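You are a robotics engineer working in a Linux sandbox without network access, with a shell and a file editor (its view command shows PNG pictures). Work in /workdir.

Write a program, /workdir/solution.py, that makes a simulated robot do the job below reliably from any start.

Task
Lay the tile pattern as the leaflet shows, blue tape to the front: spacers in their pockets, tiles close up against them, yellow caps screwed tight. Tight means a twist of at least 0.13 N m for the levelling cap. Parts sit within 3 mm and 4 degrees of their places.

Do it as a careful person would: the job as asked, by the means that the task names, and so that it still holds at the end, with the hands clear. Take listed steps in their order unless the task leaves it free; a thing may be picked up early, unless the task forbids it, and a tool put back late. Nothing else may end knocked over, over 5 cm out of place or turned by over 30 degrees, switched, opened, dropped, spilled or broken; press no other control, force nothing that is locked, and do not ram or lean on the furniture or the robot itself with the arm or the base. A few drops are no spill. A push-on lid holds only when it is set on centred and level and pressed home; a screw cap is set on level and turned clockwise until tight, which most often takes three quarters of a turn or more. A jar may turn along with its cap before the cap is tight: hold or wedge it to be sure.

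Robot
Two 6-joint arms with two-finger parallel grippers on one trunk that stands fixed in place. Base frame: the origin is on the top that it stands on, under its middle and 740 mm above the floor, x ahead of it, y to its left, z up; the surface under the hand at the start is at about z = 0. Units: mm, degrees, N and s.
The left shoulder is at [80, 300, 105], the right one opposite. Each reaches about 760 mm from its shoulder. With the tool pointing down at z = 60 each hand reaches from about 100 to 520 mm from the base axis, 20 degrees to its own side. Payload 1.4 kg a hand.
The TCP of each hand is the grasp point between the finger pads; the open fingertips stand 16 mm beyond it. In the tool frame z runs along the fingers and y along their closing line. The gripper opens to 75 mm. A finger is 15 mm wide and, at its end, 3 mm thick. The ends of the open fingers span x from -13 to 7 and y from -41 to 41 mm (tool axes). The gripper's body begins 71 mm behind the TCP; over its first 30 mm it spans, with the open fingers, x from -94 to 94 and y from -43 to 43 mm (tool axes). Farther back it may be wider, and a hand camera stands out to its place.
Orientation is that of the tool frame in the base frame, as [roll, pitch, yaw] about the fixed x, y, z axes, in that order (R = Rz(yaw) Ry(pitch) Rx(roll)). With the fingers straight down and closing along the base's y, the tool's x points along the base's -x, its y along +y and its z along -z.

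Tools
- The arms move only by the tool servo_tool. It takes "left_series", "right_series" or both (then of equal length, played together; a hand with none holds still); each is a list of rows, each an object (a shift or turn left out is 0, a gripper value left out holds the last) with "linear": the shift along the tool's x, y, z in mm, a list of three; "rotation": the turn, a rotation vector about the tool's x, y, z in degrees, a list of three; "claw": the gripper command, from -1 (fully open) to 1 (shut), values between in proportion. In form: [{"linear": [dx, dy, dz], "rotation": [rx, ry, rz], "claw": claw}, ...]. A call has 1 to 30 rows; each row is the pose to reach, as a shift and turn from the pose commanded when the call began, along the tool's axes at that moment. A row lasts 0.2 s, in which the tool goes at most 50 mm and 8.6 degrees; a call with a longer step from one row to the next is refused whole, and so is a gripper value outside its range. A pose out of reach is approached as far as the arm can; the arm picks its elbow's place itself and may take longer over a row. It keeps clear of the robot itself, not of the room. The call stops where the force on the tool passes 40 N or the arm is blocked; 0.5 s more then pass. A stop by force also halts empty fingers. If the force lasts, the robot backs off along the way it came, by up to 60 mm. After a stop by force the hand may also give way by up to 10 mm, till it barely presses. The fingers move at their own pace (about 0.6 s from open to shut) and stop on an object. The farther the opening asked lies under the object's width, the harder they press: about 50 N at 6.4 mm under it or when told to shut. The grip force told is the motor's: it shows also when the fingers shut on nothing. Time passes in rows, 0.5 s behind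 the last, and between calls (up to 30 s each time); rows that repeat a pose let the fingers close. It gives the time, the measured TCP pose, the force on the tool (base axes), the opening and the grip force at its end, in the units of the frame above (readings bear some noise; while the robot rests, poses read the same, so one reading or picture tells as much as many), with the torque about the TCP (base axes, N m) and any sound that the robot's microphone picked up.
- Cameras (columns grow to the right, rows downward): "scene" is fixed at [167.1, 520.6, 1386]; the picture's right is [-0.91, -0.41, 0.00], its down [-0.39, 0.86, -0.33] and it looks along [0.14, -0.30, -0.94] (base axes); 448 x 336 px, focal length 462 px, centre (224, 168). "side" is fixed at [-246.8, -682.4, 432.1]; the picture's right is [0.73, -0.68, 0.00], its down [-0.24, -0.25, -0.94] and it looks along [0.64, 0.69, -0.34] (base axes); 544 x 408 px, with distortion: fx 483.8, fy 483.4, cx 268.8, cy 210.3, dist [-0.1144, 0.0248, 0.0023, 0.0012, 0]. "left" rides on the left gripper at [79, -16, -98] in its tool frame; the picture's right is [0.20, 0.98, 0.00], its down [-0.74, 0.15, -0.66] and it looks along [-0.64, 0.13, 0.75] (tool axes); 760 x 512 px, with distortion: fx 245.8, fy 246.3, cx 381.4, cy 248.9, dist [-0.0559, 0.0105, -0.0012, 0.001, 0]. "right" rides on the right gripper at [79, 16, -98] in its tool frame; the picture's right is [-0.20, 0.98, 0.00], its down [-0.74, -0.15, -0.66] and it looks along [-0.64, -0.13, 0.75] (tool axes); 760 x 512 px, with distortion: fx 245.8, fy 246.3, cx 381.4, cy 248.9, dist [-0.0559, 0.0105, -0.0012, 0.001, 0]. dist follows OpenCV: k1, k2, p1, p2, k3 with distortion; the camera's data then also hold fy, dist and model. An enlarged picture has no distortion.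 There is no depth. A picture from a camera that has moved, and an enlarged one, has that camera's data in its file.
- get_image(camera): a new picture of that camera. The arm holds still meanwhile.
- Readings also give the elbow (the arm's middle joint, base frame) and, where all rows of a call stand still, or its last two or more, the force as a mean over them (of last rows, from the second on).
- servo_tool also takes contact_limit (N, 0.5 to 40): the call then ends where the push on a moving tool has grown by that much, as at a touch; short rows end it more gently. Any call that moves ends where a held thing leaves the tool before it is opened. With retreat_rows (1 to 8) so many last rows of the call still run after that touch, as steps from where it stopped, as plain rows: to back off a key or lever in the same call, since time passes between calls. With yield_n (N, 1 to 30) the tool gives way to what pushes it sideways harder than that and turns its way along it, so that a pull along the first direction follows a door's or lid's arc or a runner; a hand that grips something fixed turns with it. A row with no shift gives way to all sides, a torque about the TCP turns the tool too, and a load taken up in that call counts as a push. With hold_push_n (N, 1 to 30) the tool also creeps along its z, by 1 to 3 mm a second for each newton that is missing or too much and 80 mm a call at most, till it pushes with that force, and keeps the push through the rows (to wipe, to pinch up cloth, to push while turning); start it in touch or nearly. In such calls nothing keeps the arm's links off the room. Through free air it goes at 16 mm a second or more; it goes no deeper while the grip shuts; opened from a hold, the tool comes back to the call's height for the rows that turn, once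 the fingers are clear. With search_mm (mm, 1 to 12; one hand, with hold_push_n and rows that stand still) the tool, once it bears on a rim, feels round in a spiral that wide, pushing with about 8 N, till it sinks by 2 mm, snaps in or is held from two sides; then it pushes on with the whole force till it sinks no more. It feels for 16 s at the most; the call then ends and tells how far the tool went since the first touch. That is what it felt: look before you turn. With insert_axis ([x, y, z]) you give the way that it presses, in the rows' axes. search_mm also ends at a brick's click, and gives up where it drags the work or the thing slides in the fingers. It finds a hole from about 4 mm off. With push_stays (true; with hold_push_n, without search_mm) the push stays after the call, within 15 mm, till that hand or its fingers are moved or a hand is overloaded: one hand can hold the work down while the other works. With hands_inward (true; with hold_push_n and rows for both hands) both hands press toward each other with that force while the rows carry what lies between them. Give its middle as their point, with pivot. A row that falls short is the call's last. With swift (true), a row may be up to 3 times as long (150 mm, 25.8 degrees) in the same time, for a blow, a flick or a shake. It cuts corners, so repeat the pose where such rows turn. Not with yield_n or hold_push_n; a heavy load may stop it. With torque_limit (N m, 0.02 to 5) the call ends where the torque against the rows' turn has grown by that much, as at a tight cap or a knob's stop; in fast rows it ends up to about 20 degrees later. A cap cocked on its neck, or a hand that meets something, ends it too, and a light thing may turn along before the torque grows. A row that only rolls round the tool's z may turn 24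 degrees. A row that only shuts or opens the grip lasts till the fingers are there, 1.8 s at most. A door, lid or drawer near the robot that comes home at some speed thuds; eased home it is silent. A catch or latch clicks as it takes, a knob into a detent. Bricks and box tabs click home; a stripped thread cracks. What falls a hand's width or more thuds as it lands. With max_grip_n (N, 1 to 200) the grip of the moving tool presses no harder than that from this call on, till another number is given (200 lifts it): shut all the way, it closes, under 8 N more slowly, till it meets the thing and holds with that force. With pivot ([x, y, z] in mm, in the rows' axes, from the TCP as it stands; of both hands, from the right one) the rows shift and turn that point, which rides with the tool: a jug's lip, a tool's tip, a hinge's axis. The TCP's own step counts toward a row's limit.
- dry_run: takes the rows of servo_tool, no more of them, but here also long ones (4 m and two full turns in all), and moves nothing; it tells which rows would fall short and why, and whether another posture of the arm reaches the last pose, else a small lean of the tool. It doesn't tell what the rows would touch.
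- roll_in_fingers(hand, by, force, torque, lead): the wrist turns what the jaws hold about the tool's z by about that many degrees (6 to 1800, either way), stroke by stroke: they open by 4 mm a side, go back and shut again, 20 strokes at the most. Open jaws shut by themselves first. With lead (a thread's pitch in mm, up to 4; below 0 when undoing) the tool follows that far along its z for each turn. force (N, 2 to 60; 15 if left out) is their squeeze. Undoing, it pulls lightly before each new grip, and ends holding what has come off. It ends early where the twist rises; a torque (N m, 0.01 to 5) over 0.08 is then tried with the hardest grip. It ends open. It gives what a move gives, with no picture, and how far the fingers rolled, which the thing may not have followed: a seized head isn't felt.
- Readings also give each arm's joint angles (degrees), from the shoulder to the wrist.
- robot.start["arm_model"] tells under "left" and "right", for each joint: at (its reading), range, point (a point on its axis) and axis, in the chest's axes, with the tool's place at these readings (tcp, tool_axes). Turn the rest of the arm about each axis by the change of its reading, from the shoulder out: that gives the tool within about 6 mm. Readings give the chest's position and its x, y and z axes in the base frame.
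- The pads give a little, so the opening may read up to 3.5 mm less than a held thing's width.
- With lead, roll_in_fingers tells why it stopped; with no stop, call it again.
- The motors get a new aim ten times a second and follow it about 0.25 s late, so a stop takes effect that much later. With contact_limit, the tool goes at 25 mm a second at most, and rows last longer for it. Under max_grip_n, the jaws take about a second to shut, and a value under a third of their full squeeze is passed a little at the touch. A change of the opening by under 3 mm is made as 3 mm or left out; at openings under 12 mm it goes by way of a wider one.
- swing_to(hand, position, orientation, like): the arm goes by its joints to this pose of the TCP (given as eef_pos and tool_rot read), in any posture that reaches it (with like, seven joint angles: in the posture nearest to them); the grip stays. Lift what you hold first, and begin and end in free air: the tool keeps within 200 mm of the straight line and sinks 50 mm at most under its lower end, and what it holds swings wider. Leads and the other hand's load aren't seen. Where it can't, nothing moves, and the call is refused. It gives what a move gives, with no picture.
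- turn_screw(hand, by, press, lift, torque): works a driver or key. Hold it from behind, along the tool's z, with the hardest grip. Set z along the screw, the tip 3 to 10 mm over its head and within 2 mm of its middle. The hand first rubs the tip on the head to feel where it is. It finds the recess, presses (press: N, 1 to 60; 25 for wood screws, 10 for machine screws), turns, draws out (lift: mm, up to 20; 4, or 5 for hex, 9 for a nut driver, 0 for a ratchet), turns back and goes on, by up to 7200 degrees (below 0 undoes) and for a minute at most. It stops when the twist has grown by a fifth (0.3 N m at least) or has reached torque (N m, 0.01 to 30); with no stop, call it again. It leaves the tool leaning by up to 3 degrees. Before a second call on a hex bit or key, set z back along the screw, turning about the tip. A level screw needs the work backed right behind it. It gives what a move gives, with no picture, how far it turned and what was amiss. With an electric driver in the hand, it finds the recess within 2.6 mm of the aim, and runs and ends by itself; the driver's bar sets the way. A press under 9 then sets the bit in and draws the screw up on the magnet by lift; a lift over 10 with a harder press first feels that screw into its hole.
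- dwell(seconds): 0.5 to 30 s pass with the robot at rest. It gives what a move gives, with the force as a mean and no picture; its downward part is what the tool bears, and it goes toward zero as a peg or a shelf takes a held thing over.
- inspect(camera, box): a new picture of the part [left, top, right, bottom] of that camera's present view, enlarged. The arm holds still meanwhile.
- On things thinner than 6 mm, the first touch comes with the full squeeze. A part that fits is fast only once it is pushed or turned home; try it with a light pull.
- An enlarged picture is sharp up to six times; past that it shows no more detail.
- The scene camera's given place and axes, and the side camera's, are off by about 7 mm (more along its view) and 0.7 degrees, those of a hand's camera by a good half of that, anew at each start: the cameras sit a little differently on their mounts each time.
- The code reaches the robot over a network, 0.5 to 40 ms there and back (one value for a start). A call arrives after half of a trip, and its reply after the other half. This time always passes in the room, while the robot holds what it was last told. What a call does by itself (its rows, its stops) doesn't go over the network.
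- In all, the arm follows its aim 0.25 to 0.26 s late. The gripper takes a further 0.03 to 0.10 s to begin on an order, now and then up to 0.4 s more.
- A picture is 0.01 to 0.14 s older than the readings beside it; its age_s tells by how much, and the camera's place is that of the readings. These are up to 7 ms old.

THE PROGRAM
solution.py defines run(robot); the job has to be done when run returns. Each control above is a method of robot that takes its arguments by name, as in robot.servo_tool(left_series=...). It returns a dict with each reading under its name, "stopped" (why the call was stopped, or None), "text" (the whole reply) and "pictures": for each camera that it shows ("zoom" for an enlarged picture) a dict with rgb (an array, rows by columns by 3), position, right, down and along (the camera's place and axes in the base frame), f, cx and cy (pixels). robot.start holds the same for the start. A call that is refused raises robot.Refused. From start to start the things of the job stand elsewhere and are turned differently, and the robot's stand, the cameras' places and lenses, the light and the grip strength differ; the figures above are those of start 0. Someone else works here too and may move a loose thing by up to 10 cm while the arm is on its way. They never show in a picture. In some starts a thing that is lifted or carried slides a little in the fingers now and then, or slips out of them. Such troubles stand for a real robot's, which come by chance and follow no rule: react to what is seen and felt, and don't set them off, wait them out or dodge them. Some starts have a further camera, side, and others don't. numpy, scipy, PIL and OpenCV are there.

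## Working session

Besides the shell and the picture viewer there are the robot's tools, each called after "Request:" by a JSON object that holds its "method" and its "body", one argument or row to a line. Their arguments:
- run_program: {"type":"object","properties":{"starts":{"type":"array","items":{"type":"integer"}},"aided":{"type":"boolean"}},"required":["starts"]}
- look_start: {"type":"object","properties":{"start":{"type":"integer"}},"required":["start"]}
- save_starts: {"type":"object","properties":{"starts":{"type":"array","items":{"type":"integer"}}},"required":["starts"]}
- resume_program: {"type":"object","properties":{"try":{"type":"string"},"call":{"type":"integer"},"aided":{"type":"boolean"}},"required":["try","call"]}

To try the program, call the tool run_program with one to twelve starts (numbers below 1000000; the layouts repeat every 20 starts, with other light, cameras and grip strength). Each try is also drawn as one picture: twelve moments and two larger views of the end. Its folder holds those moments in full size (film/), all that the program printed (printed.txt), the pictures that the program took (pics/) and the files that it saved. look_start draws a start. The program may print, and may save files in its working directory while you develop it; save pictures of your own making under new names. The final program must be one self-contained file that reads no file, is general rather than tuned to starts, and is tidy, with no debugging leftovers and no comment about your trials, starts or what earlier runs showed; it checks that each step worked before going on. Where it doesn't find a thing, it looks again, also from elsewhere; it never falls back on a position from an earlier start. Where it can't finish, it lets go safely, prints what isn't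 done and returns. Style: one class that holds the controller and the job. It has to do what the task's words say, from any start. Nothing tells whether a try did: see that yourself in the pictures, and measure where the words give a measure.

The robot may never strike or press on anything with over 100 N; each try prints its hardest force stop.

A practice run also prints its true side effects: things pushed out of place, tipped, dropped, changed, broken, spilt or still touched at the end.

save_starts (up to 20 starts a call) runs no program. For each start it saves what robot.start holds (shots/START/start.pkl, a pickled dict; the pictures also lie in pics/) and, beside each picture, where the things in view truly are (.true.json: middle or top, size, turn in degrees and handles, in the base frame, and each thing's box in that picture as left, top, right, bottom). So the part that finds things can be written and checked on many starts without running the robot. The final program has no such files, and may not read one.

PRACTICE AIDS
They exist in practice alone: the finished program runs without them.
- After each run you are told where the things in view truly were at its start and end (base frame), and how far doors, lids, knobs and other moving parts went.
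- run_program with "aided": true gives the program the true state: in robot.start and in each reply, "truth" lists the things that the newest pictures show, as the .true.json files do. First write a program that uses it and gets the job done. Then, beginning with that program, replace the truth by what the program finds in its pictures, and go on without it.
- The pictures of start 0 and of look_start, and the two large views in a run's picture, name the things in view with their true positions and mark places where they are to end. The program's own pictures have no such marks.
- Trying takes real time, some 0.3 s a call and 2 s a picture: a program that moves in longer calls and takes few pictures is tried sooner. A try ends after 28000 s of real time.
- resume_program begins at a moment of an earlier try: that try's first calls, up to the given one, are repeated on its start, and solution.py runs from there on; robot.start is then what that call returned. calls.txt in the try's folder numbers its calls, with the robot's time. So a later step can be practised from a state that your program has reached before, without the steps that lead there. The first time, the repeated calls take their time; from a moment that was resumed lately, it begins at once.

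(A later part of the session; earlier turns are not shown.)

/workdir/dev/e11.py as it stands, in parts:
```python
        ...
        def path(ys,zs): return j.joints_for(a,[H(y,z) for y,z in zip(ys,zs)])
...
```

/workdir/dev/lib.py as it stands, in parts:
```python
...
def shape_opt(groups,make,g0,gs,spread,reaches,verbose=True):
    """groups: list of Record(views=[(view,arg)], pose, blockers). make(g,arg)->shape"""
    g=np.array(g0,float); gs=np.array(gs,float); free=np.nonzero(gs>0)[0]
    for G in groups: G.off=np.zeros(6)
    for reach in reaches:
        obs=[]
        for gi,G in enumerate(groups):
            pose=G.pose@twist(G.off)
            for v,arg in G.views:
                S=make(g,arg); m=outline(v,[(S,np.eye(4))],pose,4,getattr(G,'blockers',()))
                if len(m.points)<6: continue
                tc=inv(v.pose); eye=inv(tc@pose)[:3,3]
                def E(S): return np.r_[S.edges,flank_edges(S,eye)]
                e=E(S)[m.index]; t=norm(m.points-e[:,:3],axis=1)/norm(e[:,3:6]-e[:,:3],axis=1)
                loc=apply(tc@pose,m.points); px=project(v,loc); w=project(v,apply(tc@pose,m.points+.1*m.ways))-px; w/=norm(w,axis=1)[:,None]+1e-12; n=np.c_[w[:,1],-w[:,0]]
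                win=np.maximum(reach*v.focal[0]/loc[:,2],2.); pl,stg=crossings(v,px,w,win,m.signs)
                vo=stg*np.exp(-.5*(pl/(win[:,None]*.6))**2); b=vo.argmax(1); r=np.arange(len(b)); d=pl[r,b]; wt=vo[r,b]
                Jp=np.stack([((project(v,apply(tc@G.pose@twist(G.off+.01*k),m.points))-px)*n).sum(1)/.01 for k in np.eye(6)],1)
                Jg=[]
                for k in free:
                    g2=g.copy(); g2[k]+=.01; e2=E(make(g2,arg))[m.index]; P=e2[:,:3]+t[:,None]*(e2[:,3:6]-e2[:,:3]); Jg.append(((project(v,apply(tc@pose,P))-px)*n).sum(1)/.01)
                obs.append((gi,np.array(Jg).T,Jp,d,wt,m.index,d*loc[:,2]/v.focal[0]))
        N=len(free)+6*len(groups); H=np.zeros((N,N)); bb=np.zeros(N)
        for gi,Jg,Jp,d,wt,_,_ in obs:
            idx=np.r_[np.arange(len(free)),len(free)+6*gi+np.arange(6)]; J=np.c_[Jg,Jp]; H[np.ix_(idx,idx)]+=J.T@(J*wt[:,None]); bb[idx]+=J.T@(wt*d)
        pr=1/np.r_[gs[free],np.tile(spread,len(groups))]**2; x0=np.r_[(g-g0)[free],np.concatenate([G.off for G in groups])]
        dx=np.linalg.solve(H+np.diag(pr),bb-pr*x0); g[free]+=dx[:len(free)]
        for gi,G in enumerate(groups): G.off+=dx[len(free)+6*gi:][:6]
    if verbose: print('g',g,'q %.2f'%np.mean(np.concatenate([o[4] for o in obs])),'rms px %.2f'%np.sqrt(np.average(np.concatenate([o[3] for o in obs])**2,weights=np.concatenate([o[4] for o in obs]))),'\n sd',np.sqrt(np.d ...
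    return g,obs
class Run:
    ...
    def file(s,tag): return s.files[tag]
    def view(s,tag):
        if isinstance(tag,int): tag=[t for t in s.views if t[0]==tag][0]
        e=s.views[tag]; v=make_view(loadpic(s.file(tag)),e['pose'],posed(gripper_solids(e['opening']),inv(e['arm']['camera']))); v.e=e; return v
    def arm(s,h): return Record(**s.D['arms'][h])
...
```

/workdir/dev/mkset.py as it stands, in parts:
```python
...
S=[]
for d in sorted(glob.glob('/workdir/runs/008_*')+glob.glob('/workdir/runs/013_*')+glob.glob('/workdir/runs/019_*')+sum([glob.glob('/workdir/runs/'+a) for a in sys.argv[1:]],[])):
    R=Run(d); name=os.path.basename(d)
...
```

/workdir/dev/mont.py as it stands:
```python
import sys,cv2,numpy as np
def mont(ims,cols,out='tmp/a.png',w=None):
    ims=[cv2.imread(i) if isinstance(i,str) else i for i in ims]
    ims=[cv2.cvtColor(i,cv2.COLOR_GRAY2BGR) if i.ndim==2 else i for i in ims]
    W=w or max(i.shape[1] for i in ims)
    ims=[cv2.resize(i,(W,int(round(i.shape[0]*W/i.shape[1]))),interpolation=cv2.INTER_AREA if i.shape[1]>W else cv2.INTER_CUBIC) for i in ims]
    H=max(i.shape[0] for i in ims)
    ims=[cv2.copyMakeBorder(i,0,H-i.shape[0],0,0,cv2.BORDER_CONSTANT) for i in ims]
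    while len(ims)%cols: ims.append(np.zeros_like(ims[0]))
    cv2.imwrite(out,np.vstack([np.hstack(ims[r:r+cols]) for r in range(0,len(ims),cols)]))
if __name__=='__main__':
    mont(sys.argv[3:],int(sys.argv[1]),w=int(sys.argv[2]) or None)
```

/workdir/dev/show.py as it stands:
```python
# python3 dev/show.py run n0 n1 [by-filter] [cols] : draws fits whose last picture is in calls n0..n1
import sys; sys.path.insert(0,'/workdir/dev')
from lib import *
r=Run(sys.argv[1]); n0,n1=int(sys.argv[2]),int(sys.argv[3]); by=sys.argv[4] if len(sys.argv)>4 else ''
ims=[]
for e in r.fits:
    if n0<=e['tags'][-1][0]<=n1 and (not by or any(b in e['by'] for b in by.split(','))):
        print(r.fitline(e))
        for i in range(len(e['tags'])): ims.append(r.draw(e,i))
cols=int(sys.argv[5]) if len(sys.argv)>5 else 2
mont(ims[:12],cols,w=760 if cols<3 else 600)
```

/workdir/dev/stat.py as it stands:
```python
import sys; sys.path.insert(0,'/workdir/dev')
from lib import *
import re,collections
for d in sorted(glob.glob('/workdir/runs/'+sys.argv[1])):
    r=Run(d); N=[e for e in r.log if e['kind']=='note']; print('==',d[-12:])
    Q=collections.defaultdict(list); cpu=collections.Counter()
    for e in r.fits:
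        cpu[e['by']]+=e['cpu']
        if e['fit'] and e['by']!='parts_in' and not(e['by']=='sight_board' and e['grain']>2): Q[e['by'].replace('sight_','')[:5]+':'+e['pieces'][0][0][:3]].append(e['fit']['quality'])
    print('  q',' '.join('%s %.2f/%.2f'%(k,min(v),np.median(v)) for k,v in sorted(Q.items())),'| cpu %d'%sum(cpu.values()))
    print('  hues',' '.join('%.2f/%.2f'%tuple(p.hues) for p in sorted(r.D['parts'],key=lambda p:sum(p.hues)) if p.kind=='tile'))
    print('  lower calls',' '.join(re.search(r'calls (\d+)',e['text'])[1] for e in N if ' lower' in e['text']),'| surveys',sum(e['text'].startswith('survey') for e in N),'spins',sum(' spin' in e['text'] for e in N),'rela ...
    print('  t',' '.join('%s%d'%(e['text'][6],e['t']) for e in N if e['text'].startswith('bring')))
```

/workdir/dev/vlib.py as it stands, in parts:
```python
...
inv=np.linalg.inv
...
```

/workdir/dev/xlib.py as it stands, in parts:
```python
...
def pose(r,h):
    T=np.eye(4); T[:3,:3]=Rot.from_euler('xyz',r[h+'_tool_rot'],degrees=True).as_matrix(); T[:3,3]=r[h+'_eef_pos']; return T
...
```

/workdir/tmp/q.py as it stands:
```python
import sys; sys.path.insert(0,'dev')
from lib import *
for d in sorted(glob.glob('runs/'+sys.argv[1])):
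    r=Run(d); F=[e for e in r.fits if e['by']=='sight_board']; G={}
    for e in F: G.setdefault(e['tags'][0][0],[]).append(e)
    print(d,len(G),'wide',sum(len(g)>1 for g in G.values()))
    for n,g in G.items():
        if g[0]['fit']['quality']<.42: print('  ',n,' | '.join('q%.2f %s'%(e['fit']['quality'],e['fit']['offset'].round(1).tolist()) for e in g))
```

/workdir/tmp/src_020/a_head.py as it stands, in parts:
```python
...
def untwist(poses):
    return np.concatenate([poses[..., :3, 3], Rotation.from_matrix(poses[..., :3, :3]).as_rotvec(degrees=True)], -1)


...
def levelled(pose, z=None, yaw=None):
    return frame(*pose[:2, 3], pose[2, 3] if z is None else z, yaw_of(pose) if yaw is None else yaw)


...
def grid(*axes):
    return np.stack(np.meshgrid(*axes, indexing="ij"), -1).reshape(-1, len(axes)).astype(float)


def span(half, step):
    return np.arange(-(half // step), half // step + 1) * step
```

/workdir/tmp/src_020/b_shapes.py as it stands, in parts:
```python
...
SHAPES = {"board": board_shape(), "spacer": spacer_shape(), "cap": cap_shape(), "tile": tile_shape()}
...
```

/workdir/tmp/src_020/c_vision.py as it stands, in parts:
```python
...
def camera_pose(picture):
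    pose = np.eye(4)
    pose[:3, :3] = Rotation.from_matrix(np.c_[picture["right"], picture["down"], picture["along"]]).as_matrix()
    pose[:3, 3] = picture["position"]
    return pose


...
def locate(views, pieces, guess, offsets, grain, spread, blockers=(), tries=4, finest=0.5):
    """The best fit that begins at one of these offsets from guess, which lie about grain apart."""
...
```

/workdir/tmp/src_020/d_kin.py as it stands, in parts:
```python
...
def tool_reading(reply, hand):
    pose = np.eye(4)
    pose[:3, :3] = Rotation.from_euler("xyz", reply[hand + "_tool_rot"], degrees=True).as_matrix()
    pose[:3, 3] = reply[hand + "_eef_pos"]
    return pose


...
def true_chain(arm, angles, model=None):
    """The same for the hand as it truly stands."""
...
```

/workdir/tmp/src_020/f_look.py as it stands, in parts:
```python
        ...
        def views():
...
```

```bash
cd /workdir; sed -n '/^\[\(29\|30\|31\)[0-9] /p' runs/020_start204/notes.txt | cut -c1-170; echo; python3 tmp/q.py '020_*'; sed -n '/^\[\(56\|57\|58\|59\)[0-9] /p' runs/020_start216/notes.txt | cut -c1-170; python3 dev/stat.py '020_*' | cut -c1-220
```

```text
[293 559s]   check q 0.63 0.71 104.5 -55.8 0.3 0.1 -0.3 179.9
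[295 563s]   aim x1 -0.0 0.4 1.1 0.1 -0.2 0.1
[299 566s]   check q 0.66 0.70 104.5 -54.9 0.3 -0.0 -0.2 179.8
[299 566s]   done 0.5 -0.9 -0.0 -0.2 0.0
[299 566s] bring green 200.5 -168.0 right cost 10 lean 0 to 0.0 -59.0 0.0 
[302 574s]   aim x1 0.2 0.1 0.3 -0.1 0.1 -0.1
[303 575s]   took; seen off 0.1 -1.4 0.7 0.4 0.5 -0.3 width 49.2
[306 580s]   sight q 0.58 0.56 inhand 0.9 0.4 0.0 0.3 -15.2 -0.3 | board -0.9 1.8 1.0 0.0 0.4 -0.1 | off 0.5 3.6 11.4 0.8 -14.1 -0.4 | F 0.3 2.3 -1.1
[306 580s] SETBACK a pose is out of reach
[310 590s] bring green 200.9 -168.0 right cost 22 lean 0 to 0.0 -59.0 0.0 
[313 595s]   aim x1 0.5 0.5 -0.3 -0.2 0.1 -0.0
[314 597s]   took; seen off 1.1 0.7 -5.3 0.1 0.2 -0.2 width 49.2
[317 601s]   sight q 0.57 0.71 inhand -0.8 0.3 -0.0 0.1 0.3 -0.1 | board -0.6 -0.7 0.4 0.0 0.1 0.1 | off -1.3 1.2 16.9 0.3 0.6 -0.1 | F -0.4 -0.4 -1.7
[318 605s]   aim x1 0.5 0.6 0.3 -0.3 -0.1 0.2
[319 607s]   lower (13, -4, 6.4) calls 1 0.5 0.2 0.5 0.0 -0.8 -0.2 F 1.9 5.7 1.8

runs/020_start202 40 wide 17
   154 q0.20 [6.0, -6.6, -3.0, 0.5, -0.5, -0.7] | q0.25 [5.7, -11.2, -4.1, 0.9, -0.1, -1.7] | q0.23 [14.1, -12.1, -3.9, -0.1, -0.8, -2.8]
   219 q0.40 [0.7, -1.6, -0.4, 0.1, 0.0, -0.3] | q0.41 [0.7, -1.6, -0.5, 0.1, 0.0, -0.3]
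   322 q0.40 [2.1, -1.0, -1.1, -0.3, 0.4, -0.3] | q0.39 [2.1, -1.0, -1.0, -0.3, 0.4, -0.3]
runs/020_start204 53 wide 7
runs/020_start206 54 wide 7
runs/020_start208 58 wide 12
runs/020_start212 56 wide 20
runs/020_start216 53 wide 9
[563 1052s]   spin at 50.8 25.9 1.5 miss -1.4 0.3 -0.1 -> 195 False T 0.09 w 22.6
[568 1064s] SETBACK stopped in row 16 (left hand): the held thing left the tool; the commanded pose is now the measured one
[569 1064s]   stroke left sweep 195 lean 0 cost -84
[573 1073s]   check q 0.52 0.81 51.8 26.5 9.4 -0.4 0.1 119.9
[576 1080s]   aim x3 -0.2 -0.9 -0.5 0.1 -0.0 -0.2
[578 1083s]   spin at 51.8 26.5 0.4 miss -0.2 -0.9 -0.5 -> 20 True T -0.05 w 22.7
[584 1090s]   aim x3 1.4 0.5 0.3 0.1 0.1 0.1
== 020_start202
  q board:boa 0.10/0.49 calib:boa 0.65/0.77 find_:oth 0.50/0.65 held:spa 0.70/0.74 held:til 0.64/0.75 part:spa 0.05/0.73 part:til 0.50/0.71 | cpu 145
  hues -0.30/-0.06 -0.30/-0.06 -0.30/-0.01 -0.00/0.02 -0.00/0.02 -0.00/0.03 -0.00/0.34 0.06/0.32
  lower calls 1 1 1 7 1 1 1 1 1 1 1 1 1 1 1 1 | surveys 29 spins 0 relays 0
  t s176 s205 s217 s240 s265 s303 g325 r353 c390 g425 c504 r579 c639 g704
== 020_start204
  q board:boa 0.26/0.57 calib:boa 0.73/0.78 find_:oth 0.56/0.62 held:cap 0.72/0.79 held:spa 0.51/0.60 held:til 0.56/0.71 part:cap 0.70/0.77 part:spa 0.66/0.72 part:til 0.47/0.68 | cpu 139
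  hues -0.30/-0.24 -0.30/-0.19 -0.31/-0.02 -0.00/0.02 0.00/0.03 0.00/0.04 -0.00/0.34 0.08/0.34 0.09/0.35
  lower calls 1 3 1 1 1 1 1 1 1 1 1 1 1 1 1 1 1 1 1 1 1 1 1 1 | surveys 12 spins 32 relays 0
  t s129 s155 s181 s214 g238 r270 c301 g333 c381 r433 r474 c516 g566 g590 c631 c798 c958 c1103
== 020_start206
  q board:boa 0.24/0.57 calib:boa 0.74/0.81 find_:oth 0.78/0.80 held:cap 0.75/0.85 held:spa 0.71/0.72 held:til 0.54/0.79 part:cap 0.70/0.78 part:spa 0.67/0.73 part:til 0.58/0.73 | cpu 220
  hues -0.30/-0.00 -0.30/0.00 -0.29/0.00 -0.00/0.05 -0.00/0.05 -0.00/0.06 -0.00/0.35 -0.00/0.35 -0.00/0.35
  lower calls 1 1 7 1 1 1 1 1 1 1 1 1 1 1 1 1 1 1 1 1 1 1 1 1 | surveys 64 spins 33 relays 0
  t s233 s258 s284 s315 g340 c374 r409 g441 c489 r543 r786 c830 g878 c922 c1078 c1247 c1394
== 020_start208
  q board:boa 0.24/0.56 calib:boa 0.68/0.79 find_:oth 0.61/0.76 held:cap 0.70/0.77 held:spa 0.42/0.66 held:til 0.69/0.74 part:cap 0.67/0.75 part:spa 0.45/0.63 part:til 0.51/0.68 | cpu 165
  hues -0.30/-0.24 -0.30/-0.19 -0.31/-0.01 -0.00/0.04 -0.00/0.04 -0.00/0.04 -0.00/0.34 0.00/0.35 0.13/0.36
  lower calls 1 7 7 1 1 1 1 1 1 1 1 1 1 1 1 1 1 1 1 1 1 1 1 1 1 | surveys 16 spins 32 relays 1
  t s146 s170 s198 s228 g253 r288 c323 g356 c405 r472 r521 c568 g613 c651 c683 c838 c1003 c1160
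== 020_start212
  q board:boa 0.24/0.55 calib:boa 0.69/0.81 find_:oth 0.66/0.71 held:cap 0.73/0.81 held:spa 0.72/0.77 held:til 0.65/0.72 part:cap 0.05/0.76 part:spa 0.68/0.75 part:til 0.45/0.71 | cpu 181
  hues -0.31/-0.07 -0.30/-0.01 -0.29/-0.02 -0.01/0.00 -0.02/0.01 0.00/0.03 -0.00/0.34 0.02/0.33 0.06/0.34
  lower calls 3 3 1 7 1 1 1 1 1 1 1 1 1 1 1 1 1 1 1 1 1 1 1 1 1 | surveys 21 spins 32 relays 2
  t s170 s198 s222 s245 g275 r303 c338 g374 c425 r469 r506 c553 g615 c663 c683 c711 c857 c1031 c1202
== 020_start216
  q board:boa 0.15/0.55 calib:boa 0.68/0.79 find_:oth 0.68/0.72 held:cap 0.75/0.76 held:spa 0.44/0.48 held:til 0.71/0.75 part:cap 0.71/0.78 part:spa 0.50/0.69 part:til 0.53/0.75 | cpu 142
  hues -0.31/-0.16 -0.30/-0.14 -0.31/-0.02 -0.00/0.03 -0.00/0.03 -0.00/0.03 -0.00/0.34 0.03/0.33 0.10/0.34
  lower calls 1 1 19 1 1 1 1 1 1 1 1 1 1 1 1 1 1 1 1 1 1 1 1 1 | surveys 12 spins 32 relays 0
  t s127 s150 s180 s224 g249 r275 c306 g335 c379 r420 c460 r500 g553 c594 c767 c917 c1124
```

```bash
cd /workdir; python3 dev/show.py 020_start204 305 306 "" 3; python3 dev/mock.py 020_start202 391 '
st=j.steps[3]; sl=[s for s in st if not s.done][0]; p=[p for p in j.parts if p.kind=="tile" and not p.slot]; print([(sort_of(x),x.pose[:3,3]) for x in p], j.board[:3,3], j.missing())
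a=j.arms["left"]; print(a.model)
if p:
  p=p[0]
  print(j.efforts(a,p,p.pose,0,75)); print(j.efforts(a,p,j.board@sl.place,13,56))
  H=j.board@sl.place@grips_on("tile").reshape(-1,4,4); q,room=solve(a,H); print(q,room,clearance(a,q))
'
```

```text
[305, 306] sight_board board q0.58 n2266 off [-0.93  1.81  1.02  0.02  0.35 -0.09] cpu 1.7
[306] sight_held tile q0.56 n332 off [ -0.38   0.24  -0.7   -0.24 -14.87  -0.34] cpu 0.5
[('red', array([387.51, 298.41,  18.9 ])), ('cream', array([ 581.86, -108.81,   10.46]))] [388.64  41.39  24.74] []
[ 0.04 -0.71 -0.11 -3.78  0.91  0.42  0.04  0.03 -0.29 -0.48 -0.37 -0.01 -0.31  0.19 -0.16 -0.02  1.8   0.24 -0.13  0.13 -0.   -0.57  0.23 -0.08  0.12 -0.42 -0.04]
[[ 0.  2.  4.  6.  8. 10.]
 [ 0.  2.  4.  6.  8. 10.]]
[[inf inf inf inf inf inf]
 [inf inf inf inf inf inf]]
[[ 36.95  17.31 104.61  62.89  89.53 -52.96]
 [ 35.18  14.9  107.02  60.54  86.27 -54.67]
 [ 33.3   12.64 109.35  58.31  82.87 -56.37]
 [ 31.32  10.57 111.62  56.18  79.32 -58.05]
 [ 29.24   8.68 113.81  54.15  75.64 -59.73]
 [ 27.07   7.01 115.91  52.24  71.82 -61.4 ]
 [ 22.42   7.83 116.34  60.46  88.72 112.54]
 [ 24.69   9.16 114.05  63.13  92.35 114.87]
 [ 26.92  10.75 111.64  65.94  95.85 117.27]
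 [ 29.08  12.6  109.12  68.89  99.19 119.74]
 [ 31.16  14.68 106.51  71.99 102.36 122.29]
 [ 33.15  16.98 103.79  75.25 105.35 124.91]] [25.11 27.46 29.69 31.82 33.85 35.76  5.46  3.13  0.73 -1.74 -4.29 -6.91] [161.86 159.82 157.86 155.98 152.5  147.84 151.31 151.54 151.86 152.29 152.82 153.44]
end t 0 calls 391 cpu 1
```

View /workdir/tmp/a.png

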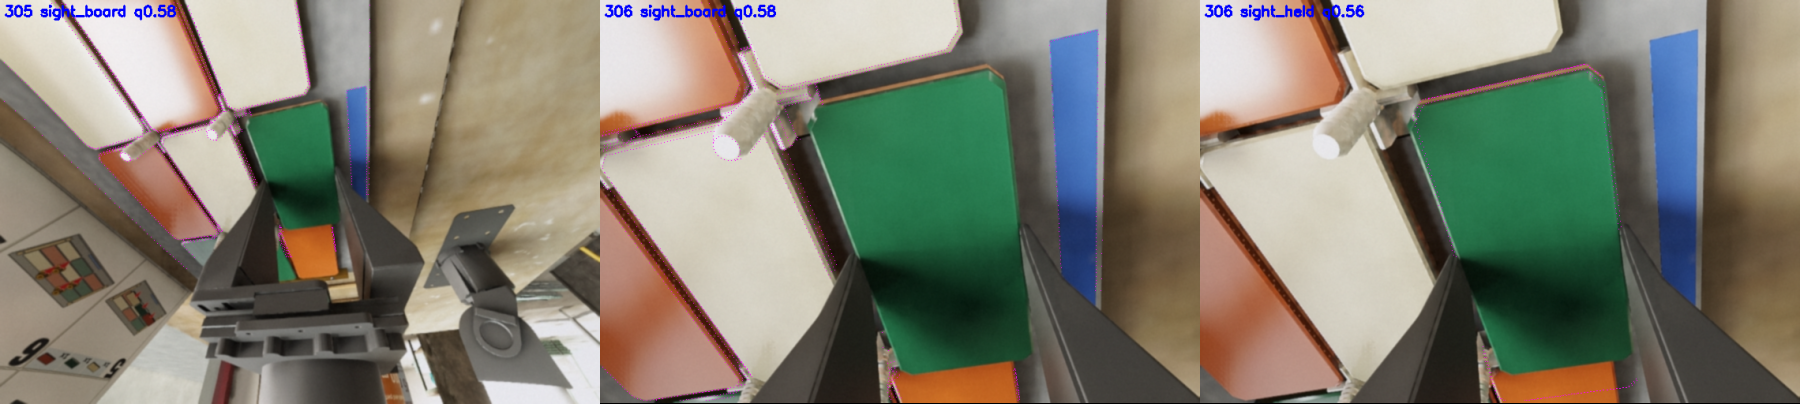

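```bash
cd /workdir; python3 dev/show.py 020_start202 139 155 sight_board 4; cat dev/show.py
```

```text
[139, 140] sight_board board q0.42 n954 off [ 4.71 -3.32 -4.75 -1.46  1.14  1.17] cpu 0.5
[139, 140] sight_board board q0.42 n954 off [ 4.72 -3.33 -4.74 -1.45  1.15  1.18] cpu 0.8
[149, 150] sight_board board q0.52 n1041 off [-4.63  3.38  4.79  1.44 -1.05 -1.14] cpu 0.6
[154, 155] sight_board board q0.20 n795 off [ 6.05 -6.6  -2.97  0.49 -0.5  -0.69] cpu 0.5
[154, 155] sight_board board q0.25 n778 off [  5.69 -11.17  -4.11   0.9   -0.05  -1.7 ] cpu 0.7
[154, 155] sight_board board q0.23 n835 off [ 14.11 -12.15  -3.94  -0.08  -0.77  -2.76] cpu 3.2
# python3 dev/show.py run n0 n1 [by-filter] [cols] : draws fits whose last picture is in calls n0..n1
import sys; sys.path.insert(0,'/workdir/dev')
from lib import *
r=Run(sys.argv[1]); n0,n1=int(sys.argv[2]),int(sys.argv[3]); by=sys.argv[4] if len(sys.argv)>4 else ''
ims=[]
for e in r.fits:
    if n0<=e['tags'][-1][0]<=n1 and (not by or any(b in e['by'] for b in by.split(','))):
        print(r.fitline(e))
        for i in range(len(e['tags'])): ims.append(r.draw(e,i))
cols=int(sys.argv[5]) if len(sys.argv)>5 else 2
mont(ims[:12],cols,w=760 if cols<3 else 600)
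```

View /workdir/tmp/a.png

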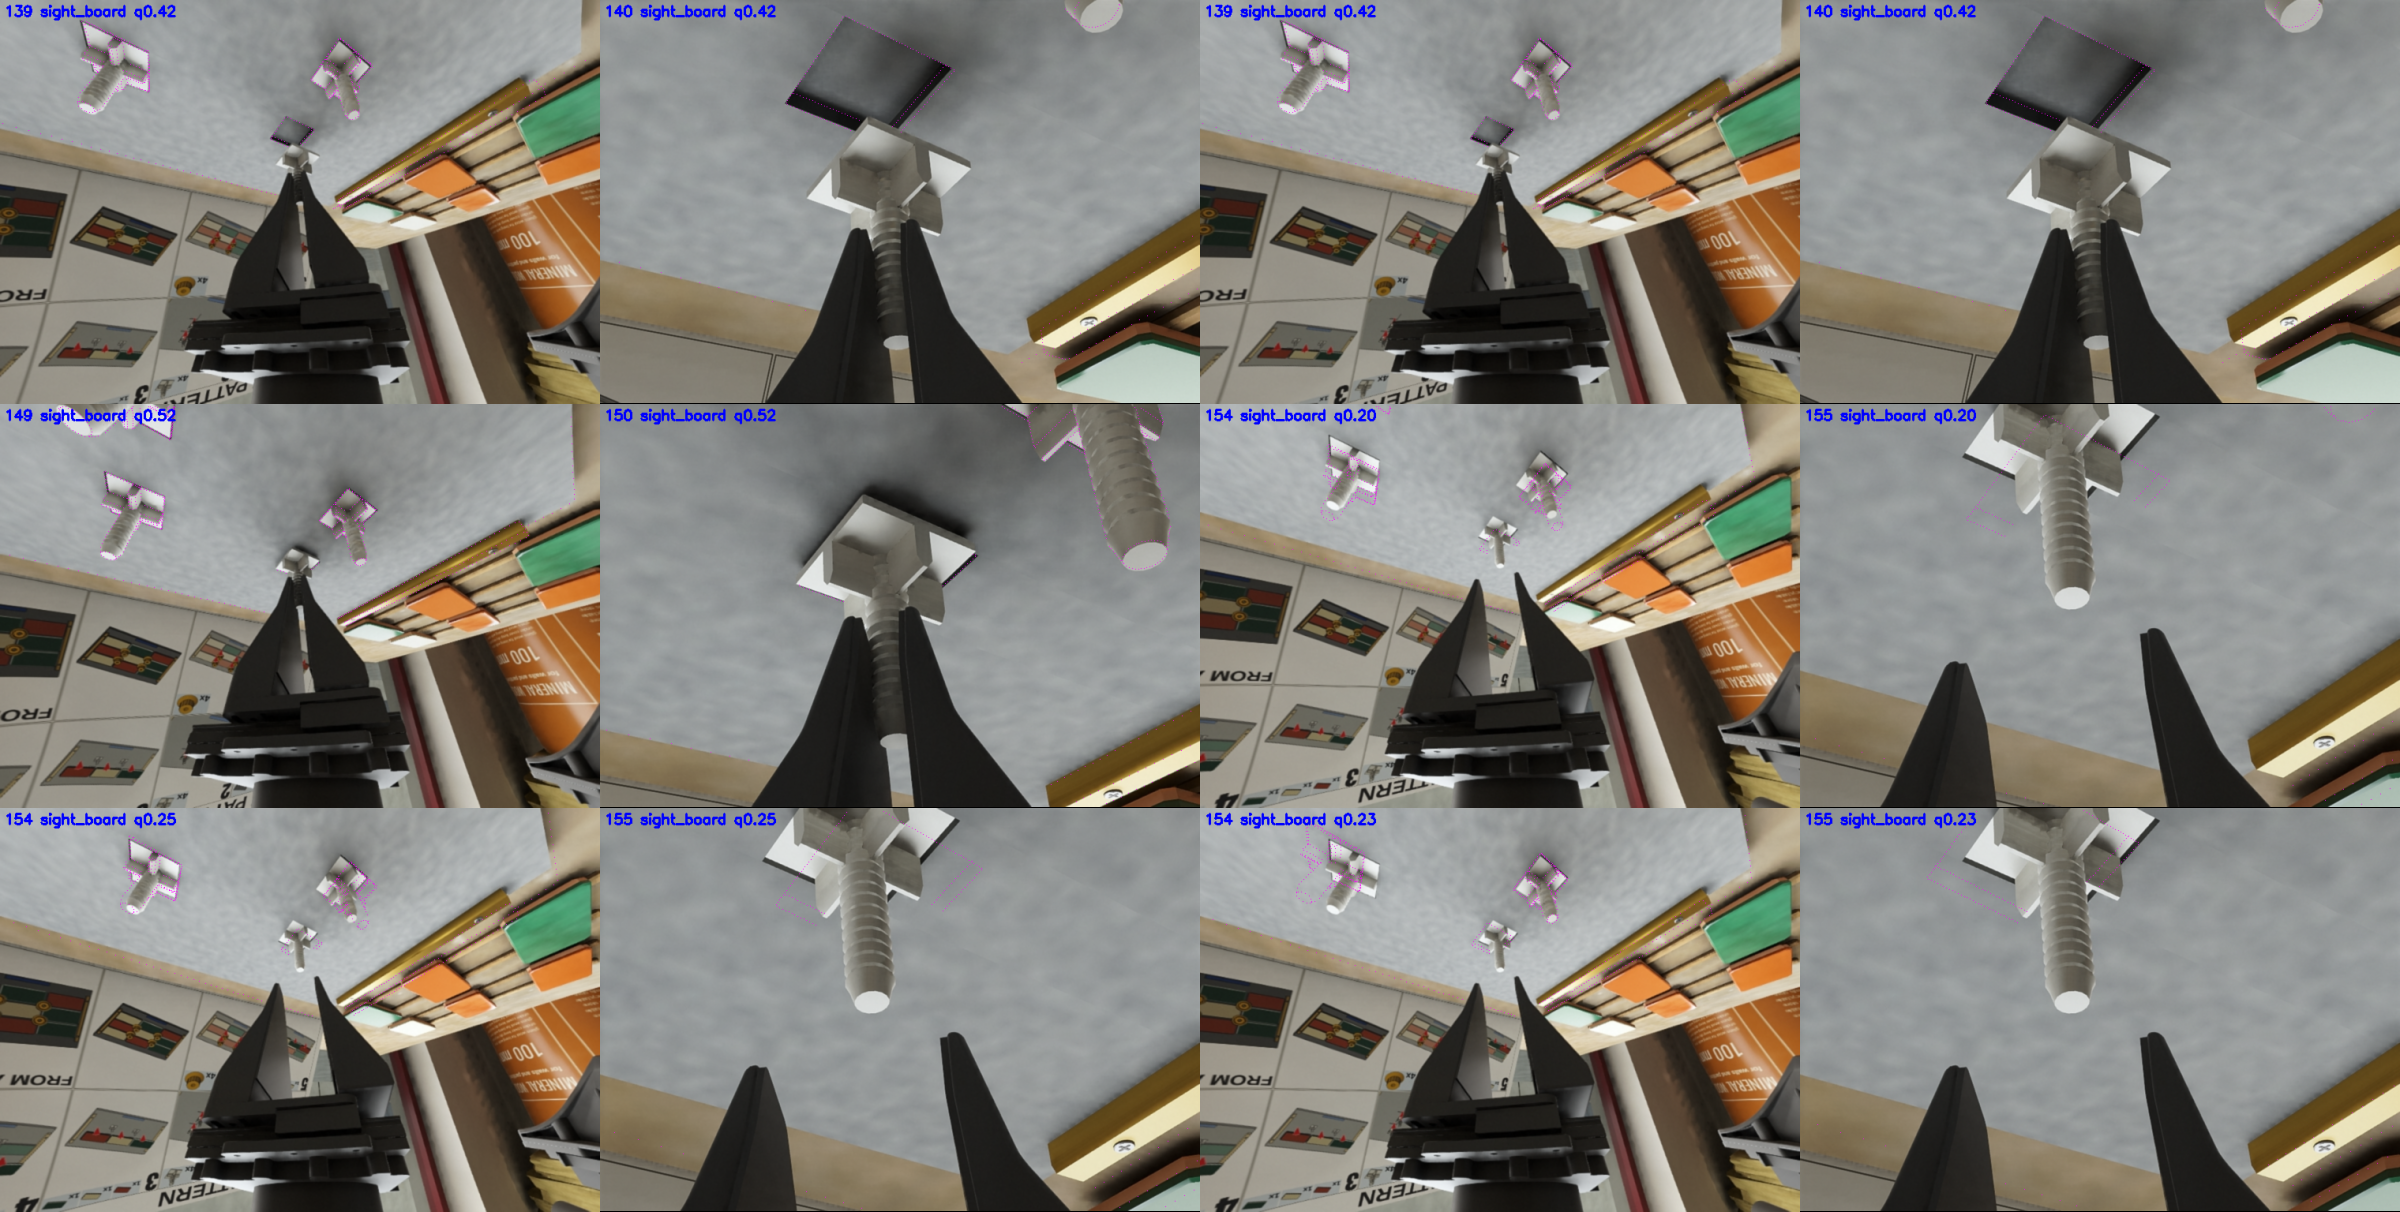

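```bash
cd /workdir; cat > tmp/q2.py <<'E'
import sys; sys.path.insert(0,'dev')
from lib import *
for d in sorted(glob.glob('runs/'+sys.argv[1])):
    r=Run(d); last=None; C={}; out=[]
    for e in r.log:
        if e['kind']=='call': last=e
        if e['kind']=='view' and e['tag'][1]!='zoom':
            h=e['tag'][1]; j=json.load(open(r.file(e['tag'])[:-4]+'.json')); P=camera_pose(j); T=inv(tool_reading(last['r'],h))@P; C.setdefault(h,T)
            x=untwist(inv(C[h])@T); out.append((norm(x[:3]),norm(x[3:]),e['tag'][0],last['r'][h+'_joint angles'][3]))
    o=np.array(out); print(d,len(o),np.percentile(o[:,0],[50,90,99]),[(int(x[2]),round(float(x[0]),1),round(float(x[1]),1),float(x[3])) for x in o[np.argsort(-o[:,0])[:4]]])
E
python3 tmp/q2.py '020_*'; python3 - <<'E'
import sys; sys.path.insert(0,'/workdir/dev')
from lib import *
r=Run('020_start202')
for e in r.log:
    if e['kind']=='call' and 137<=e['n']<=156: print(e['n'],e['r']['t'],len(e['k'].get('right_series',[])),e['r']['right_joint angles'],e['r']['right_eef_pos'],e['r']['right_ft_force'],e['r']['text'][:0])
print(r.D['start']['arm_model']['right']['range'])
E
```

```text
runs/020_start202 85 [0.81 1.54 2.39] [(241, 2.5, 0.1, 63.9), (260, 2.4, 0.2, 68.4), (254, 2.3, 0.2, 67.2), (163, 2.1, 0.1, 70.8)]
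runs/020_start204 81 [0.76 1.18 1.41] [(605, 1.5, 0.1, 96.0), (90, 1.4, 0.1, 67.0), (14, 1.3, 0.1, 98.5), (352, 1.3, 0.1, 74.8)]
runs/020_start206 134 [0.65 1.1  1.36] [(385, 1.6, 0.1, 74.8), (42, 1.4, 0.1, 53.1), (699, 1.3, 0.1, 88.8), (720, 1.3, 0.1, 71.6)]
runs/020_start208 90 [1.03 1.59 1.73] [(12, 2.0, 0.1, 95.1), (464, 1.7, 0.1, 74.6), (448, 1.7, 0.0, 93.9), (311, 1.6, 0.2, 116.8)]
runs/020_start212 93 [0.67 1.18 1.47] [(12, 1.6, 0.1, 88.3), (472, 1.5, 0.1, 68.1), (20, 1.4, 0.1, 89.4), (187, 1.4, 0.1, 53.0)]
runs/020_start216 81 [0.81 1.37 1.59] [(28, 1.7, 0.1, 94.5), (12, 1.6, 0.1, 77.8), (514, 1.6, 0.0, 56.3), (20, 1.5, 0.1, 72.8)]
137 274.1 1 [-0.1, 11.7, 0.0, 109.6, 46.2, 81.8, -29.0] [389.1, -298.1, 43.4] [0.0, 0.6, -0.1] 
138 279.2 23 [48.1, 58.8, 0.0, 28.3, 77.0, 90.6, -1.4] [403.5, 78.4, 70.8] [2.0, 2.0, 1.6] 
141 283.2 6 [47.0, 52.6, 0.0, 41.8, 70.1, 88.2, -2.7] [399.3, 67.8, 62.8] [0.1, 0.8, 0.0] 
142 284.7 5 [47.2, 53.5, 0.0, 40.2, 71.1, 88.8, -2.7] [399.5, 69.0, 63.1] [0.2, -0.1, -0.2] 
143 286.2 5 [47.3, 53.6, 0.0, 40.0, 71.0, 88.8, -2.7] [399.7, 69.6, 62.6] [-1.3, -0.2, 1.0] 
144 287.8 5 [47.3, 53.3, 0.0, 40.6, 70.6, 88.9, -2.5] [399.8, 69.4, 62.5] [-0.6, 1.0, 2.8] 
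145 289.3 5 [47.3, 51.7, 0.0, 43.8, 68.4, 88.9, -2.5] [399.3, 69.0, 61.9] [0.4, 0.4, 5.7] 
146 290.2 2 [48.2, 52.3, 0.0, 42.6, 69.2, 90.9, -2.3] [397.5, 71.0, 62.1] [-1.7, -0.9, -1.1] 
147 291.7 5 [47.3, 51.5, 0.0, 44.1, 68.1, 89.0, -2.4] [398.9, 69.1, 62.0] [1.4, 0.5, 5.9] 
148 292.6 2 [48.4, 51.5, 0.0, 44.1, 68.2, 91.1, -2.0] [396.6, 71.3, 62.4] [-2.0, -2.4, -1.6] 
151 295.9 6 [48.1, 54.3, 0.0, 39.8, 69.9, 91.4, -1.1] [402.3, 74.1, 58.5] [1.9, 2.3, 3.7] 
152 296.8 1 [48.1, 54.7, 0.0, 39.6, 70.1, 91.4, -1.2] [402.3, 73.5, 55.7] [-0.7, 0.4, 0.4] 
153 298.3 5 [47.8, 59.6, 0.0, 24.2, 83.2, 91.3, -1.6] [396.7, 64.4, 80.4] [-0.6, 0.2, 0.2] 
156 303.8 1 [47.8, 58.9, 0.0, 24.6, 82.1, 91.3, -1.6] [399.6, 67.2, 85.4] [2.6, 3.3, 0.6] 
[[-148.0, 173.0], [-88.0, 118.0], [0.0, 0.0], [2.0, 175.0], [-88.0, 88.0], [2.0, 178.0], [-118.0, 118.0]]
```

```bash
cd /workdir; cat > tmp/q3.py <<'E'
import sys; sys.path.insert(0,'dev')
from lib import *
r=Run('020_start202')
a=r.arm('right'); print(a.model); B=[e for e in r.log if e['kind']=='view' and e['tag'][0]==70][0:1]
for s in a.sightings: print(s.angles.round(), untwist(inv(r.views[[t for t in r.views if t[0]==139][0]]['board'])@true_chain(a,s.angles[None])[0][0]@a.camera@s.board))
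e=[e for e in r.fits if e['by']=='sight_board' and e['tags'][0][0]==154][0]; V=[r.view(t) for t in e['tags']]; P=[(SHAPES[n],T) for n,T in e['pieces']]
f=locate(V,P,e['guess'],grid(span(18,3),span(18,3),span(15,3),span(3,1.5),span(3,1.5),span(3,1.5)),3,[20,20,15,3,3,3],e['blockers'],tries=4,finest=.7); print(f.quality,f.offset)
h=V[0].pose@inv(a.camera); print('hand error',untwist(inv(h)@e['guess']@inv(f.pose)@h), (e['guess']@inv(f.pose)@h-h)[:3,3])
for n in (139,149,154): print(n,json.load(open(r.file([t for t in r.views if t[0]==n][0])[:-4]+'.json')), r.view(n).pose[:3,3], r.view(n).e['arm']['motors'])
E
python3 tmp/q3.py
```

```text
[-0.19  0.01 -0.14 -4.42 -0.8   4.24 -0.09  0.31 -0.34 -0.2  -0.25 -0.01 -0.17  0.02 -0.41  0.02 -1.8  -0.23 -0.58 -0.57 -0.   -0.41  0.25  0.06 -0.16  0.06  0.04]
[46. 35. 53. 85. 89. -1.] [ 0.24 -1.05  1.45  0.34  0.13  0.08]
[ 44.  14.  83.  86.  75. -55.] [ 0.04 -1.12  1.17  0.35  0.14  0.14]
[ 45.  39.  58.  85.  89. -24.] [ 0.1  -1.04  1.22  0.28  0.11  0.14]
[  42.   32.   64.   86.   74. -109.] [ 0.02 -0.95  0.57  0.18  0.15  0.19]
[ 44.  31.  73.  62.  76. -60.] [ 0.18 -0.91  1.21  0.33  0.15  0.14]
[ 43.  35.  58.  67.  79. -10.] [ 0.21 -1.08  1.45  0.3   0.08  0.11]
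[ 49.  27.  75.  85. 100.  43.] [ 0.14 -1.01  1.28  0.29  0.11  0.19]
[ 47.  31.  64.  86. 100.  91.] [ 0.12 -1.    1.29  0.3   0.21  0.18]
0.5618361152860057 [  8.65  -8.46 -11.97  -2.15  -2.68  -0.01]
hand error [-12.11  -0.4  -11.91  -0.37  -3.42   0.13] [ 6.    5.55 14.89]
139 {'position': [323.6, 13.0, 143.1], 'right': [-0.6144, 0.788, 0.0409], 'down': [0.4529, 0.3098, 0.836], 'along': [0.6461, 0.5322, -0.5472], 'f': 245.8, 'cx': 381.4, 'cy': 248.9, 'fy': 246.3, 'dist': [-0.0559, 0.0105, -0.0012, 0.001, 0], 'model': 'radial', 'age_s': 0.037} [327.06  29.85 131.86] [48.07 58.78 28.35 76.95 90.61 -1.38]
149 {'position': [316.2, 5.4, 133.6], 'right': [-0.6254, 0.7797, 0.03], 'down': [0.4384, 0.3192, 0.8401], 'along': [0.6455, 0.5386, -0.5416], 'f': 245.8, 'cx': 381.4, 'cy': 248.9, 'fy': 246.3, 'dist': [-0.0559, 0.0105, -0.0012, 0.001, 0], 'model': 'radial', 'age_s': 0.047} [320.03  21.93 122.33] [48.35 51.46 44.13 68.17 91.09 -2.05]
154 {'position': [318.2, 3.0, 157.0], 'right': [-0.6103, 0.792, 0.0181], 'down': [0.4752, 0.3478, 0.8083], 'along': [0.6338, 0.5019, -0.5886], 'f': 245.8, 'cx': 381.4, 'cy': 248.9, 'fy': 246.3, 'dist': [-0.0559, 0.0105, -0.0012, 0.001, 0], 'model': 'radial', 'age_s': 0.024} [320.03  20.87 145.37] [47.84 59.65 24.15 83.25 91.33 -1.62]
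```

```bash
cd /workdir; cat > tmp/q3.py <<'E'
import sys; sys.path.insert(0,'dev')
from lib import *
r=Run('020_start202'); a=r.arm('right')
for e in r.log:
    if e['kind']=='follow' and e['n'] in(138,141,151,153): print(e['n'],'goal',e['goal'],'motors',e['after']['motors'],'cmd',e['after']['command'][:3,3],'sag',e['after']['sag'])
    if e['kind']=='call' and e['n'] in(138,153,156): print(e['r']['text'].replace('\n',' | ')[300:1200])
# board-fit offsets against elbow angle over all runs
rows=[]
for d in sorted(glob.glob('runs/019_*')+glob.glob('runs/020_*')):
    r=Run(d); B0=None
    for e in r.fits:
        if e['by']=='sight_board' and e['grain']==2 and e['fit']['quality']>.4:
            v=r.views[e['tags'][0]]
            if B0 is None: B0=levelled(e['guess'])
            h=v['pose']@inv(v['arm']['camera']); rows.append((d[-3:],e['tags'][0][0],*v['arm']['motors'],(B0@inv(e['fit']['pose'])@h-h)[2,3],untwist(inv(h)@B0@inv(e['fit']['pose'])@h)[4]))
for x in sorted(rows,key=lambda x:x[4])[:22]: print(x[:2],np.array(x[2:]).round(1))
E
python3 tmp/q3.py
```

```text
 368.0] | right_eef_pos: [403.5, 78.4, 70.8] | right_tool_rot: [-179.0, 15.9, -130.5] | right_ft_force: [2.0, 2.0, 1.6] | right_ft_torque: [-0.07, 0.03, 0.0] | right_gripper_width: 6.4 | right_grip_force: 52.9 | right_joint angles: [48.1, 58.8, 0.0, 28.3, 77.0, 90.6, -1.4] | right_elbow: [224.1, -117.1, 242.0] | right joints allow a turn about the tool's z of: [120.0, -120.0] | chest position: [-0.1, 0.0, 105.0] | chest axes: [[1.0, 0.0, 0.0], [0.0, 1.0, 0.0], [0.0, 0.0, 1.0]]
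138 goal [47.94 58.29 29.42 76.83 90.61 -1.47] motors [48.07 58.78 28.35 76.95 90.61 -1.38] cmd [402.04  76.62  64.02] sag [-0.12  0.25 -0.23  0.15 -0.15  0.01]
141 goal [47.36 53.73 40.38 70.68 88.76 -2.6 ] motors [46.95 52.65 41.75 70.15 88.24 -2.75] cmd [400.43  68.54  61.43] sag [-0.12  0.07  0.2   0.09 -0.13 -0.01]
151 goal [48.11 55.75 38.08 70.69 91.11 -1.43] motors [48.08 54.31 39.76 69.91 91.39 -1.08] cmd [405.79  74.28  50.72] sag [-0.    0.88 -0.28 -0.04 -0.03  0.08]
 368.0] | right_eef_pos: [396.7, 64.4, 80.4] | right_tool_rot: [-178.3, 12.9, -130.5] | right_ft_force: [-0.6, 0.2, 0.2] | right_ft_torque: [-0.01, 0.06, -0.02] | right_gripper_width: 24.4 | right_grip_force: 0.0 | right_joint angles: [47.8, 59.6, 0.0, 24.2, 83.2, 91.3, -1.6] | right_elbow: [226.0, -116.1, 238.1] | right joints allow a turn about the tool's z of: [120.0, -120.0] | chest position: [-0.1, 0.0, 105.0] | chest axes: [[1.0, 0.0, 0.0], [0.0, 1.0, 0.0], [0.0, 0.0, 1.0]]
153 goal [48.02 59.51 21.23 83.69 91.08 -1.51] motors [47.84 59.65 24.15 83.25 91.33 -1.62] cmd [401.11  67.91  85.34] sag [-0.    0.88 -0.28 -0.04 -0.03  0.08]
9, 0.5] | left_elbow: [102.0, 319.0, 368.0] | right_eef_pos: [399.6, 67.2, 85.4] | right_tool_rot: [-178.3, 14.4, -130.5] | right_ft_force: [2.6, 3.3, 0.6] | right_mean force: [0.9, 1.07, -0.07] | right_ft_torque: [-0.07, 0.03, -0.06] | right_gripper_width: 34.4 | right_grip_force: 0.2 | right_joint angles: [47.8, 58.9, 0.0, 24.6, 82.1, 91.3, -1.6] | right_elbow: [225.0, -118.0, 240.9] | right joints allow a turn about the tool's z of: [120.0, -120.0] | chest position: [-0.1, 0.0, 105.0] | chest axes: [[1.0, 0.0, 0.0], [0.0, 1.0, 0.0], [0.0, 0.0, 1.0]]
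('212', 145) [54.  57.7 25.  79.6 87.7  2.6  1.1 -0.1]
('208', 120) [59.9 55.8 27.6 84.6 92.4 29.2 -0.4 -0.1]
('202', 139) [48.1 58.8 28.4 77.  90.6 -1.4  5.8 -0.5]
('100', 656) [48.7 54.4 29.2 77.8 91.   4.6 -0.2 -0.1]
('208', 135) [54.3 55.3 29.6 75.9 84.  -1.7  0.1 -0.2]
('206', 169) [ 50.7  54.3  30.4  76.  100.   31.6   0.8  -0.1]
('204', 601) [58.4 52.6 31.8 71.6 90.   0.6 -1.4 -0.1]
('101', 222) [ 68.6  54.9  33.5  79.7  85.8 -24.4  -0.5   0.4]
('100', 131) [48.7 52.6 33.6 74.8 90.8  4.8  0.2  0.1]
('216', 627) [50.8 52.8 33.8 78.6 88.2  0.8  0.5 -0.4]
('204', 119) [59.  51.8 34.4 69.8 95.1 15.  -1.8  0.1]
('202', 132) [52.6 51.9 34.9 83.4 99.4 32.   1.2 -0.3]
('100', 649) [49.4 52.  35.  73.6 91.6  5.1 -0.1 -0.2]
('204', 592) [59.1 51.4 35.2 69.6 91.2  0.5 -1.5 -0.2]
('103', 383) [ 36.7  54.8  35.8  79.4  74.  -49.3   1.6  -0.1]
('103', 374) [ 35.9  54.8  35.8  79.6  73.5 -50.    1.4  -0.1]
('101', 231) [ 68.3  53.8  36.2  77.8  85.6 -25.4  -0.6   0.2]
('103', 185) [47.8 51.1 36.4 80.8 97.9 34.2  0.5  0.1]
('103', 389) [ 37.1  54.4  36.5  78.6  73.8 -48.9   1.2  -0.1]
('216', 635) [50.9 49.9 36.6 78.3 87.8  1.5  0.8 -0.2]
('206', 716) [49.3 50.2 37.1 70.1 89.8  2.2  0.3 -0.1]
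('100', 572) [54.  50.4 37.2 79.4 97.  24.  -0.4  0. ]
```

```bash
cd /workdir; ls runs/020_start202/film; sed -n 134,158p runs/020_start202/calls.txt | cut -c1-150; python3 dev/mont.py 3 640 runs/020_start202/pics/*scene.png $(ls runs/020_start202/film/* | sed -n '4,6p;13,14p')
```

```text
00_0s.png
01_25s.png
02_57s.png
03_109s.png
04_144s.png
05_188s.png
06_236s.png
07_296s.png
08_368s.png
09_512s.png
10_634s.png
11_784s.png
134 270.4 s servo_tool
135 270.4 s inspect
136 273.1 s servo_tool
137 274.1 s servo_tool
138 279.2 s servo_tool
139 279.2 s get_image
140 279.3 s inspect
141 283.2 s servo_tool
142 284.7 s servo_tool
143 286.2 s servo_tool
144 287.8 s servo_tool
145 289.3 s servo_tool
146 290.2 s servo_tool
147 291.7 s servo_tool
148 292.6 s servo_tool
149 292.7 s get_image
150 292.7 s inspect
151 295.9 s servo_tool
152 296.8 s servo_tool
153 298.3 s servo_tool
154 298.4 s get_image
155 298.4 s inspect
156 303.8 s servo_tool
157 308.3 s servo_tool
158 311.6 s servo_tool
```

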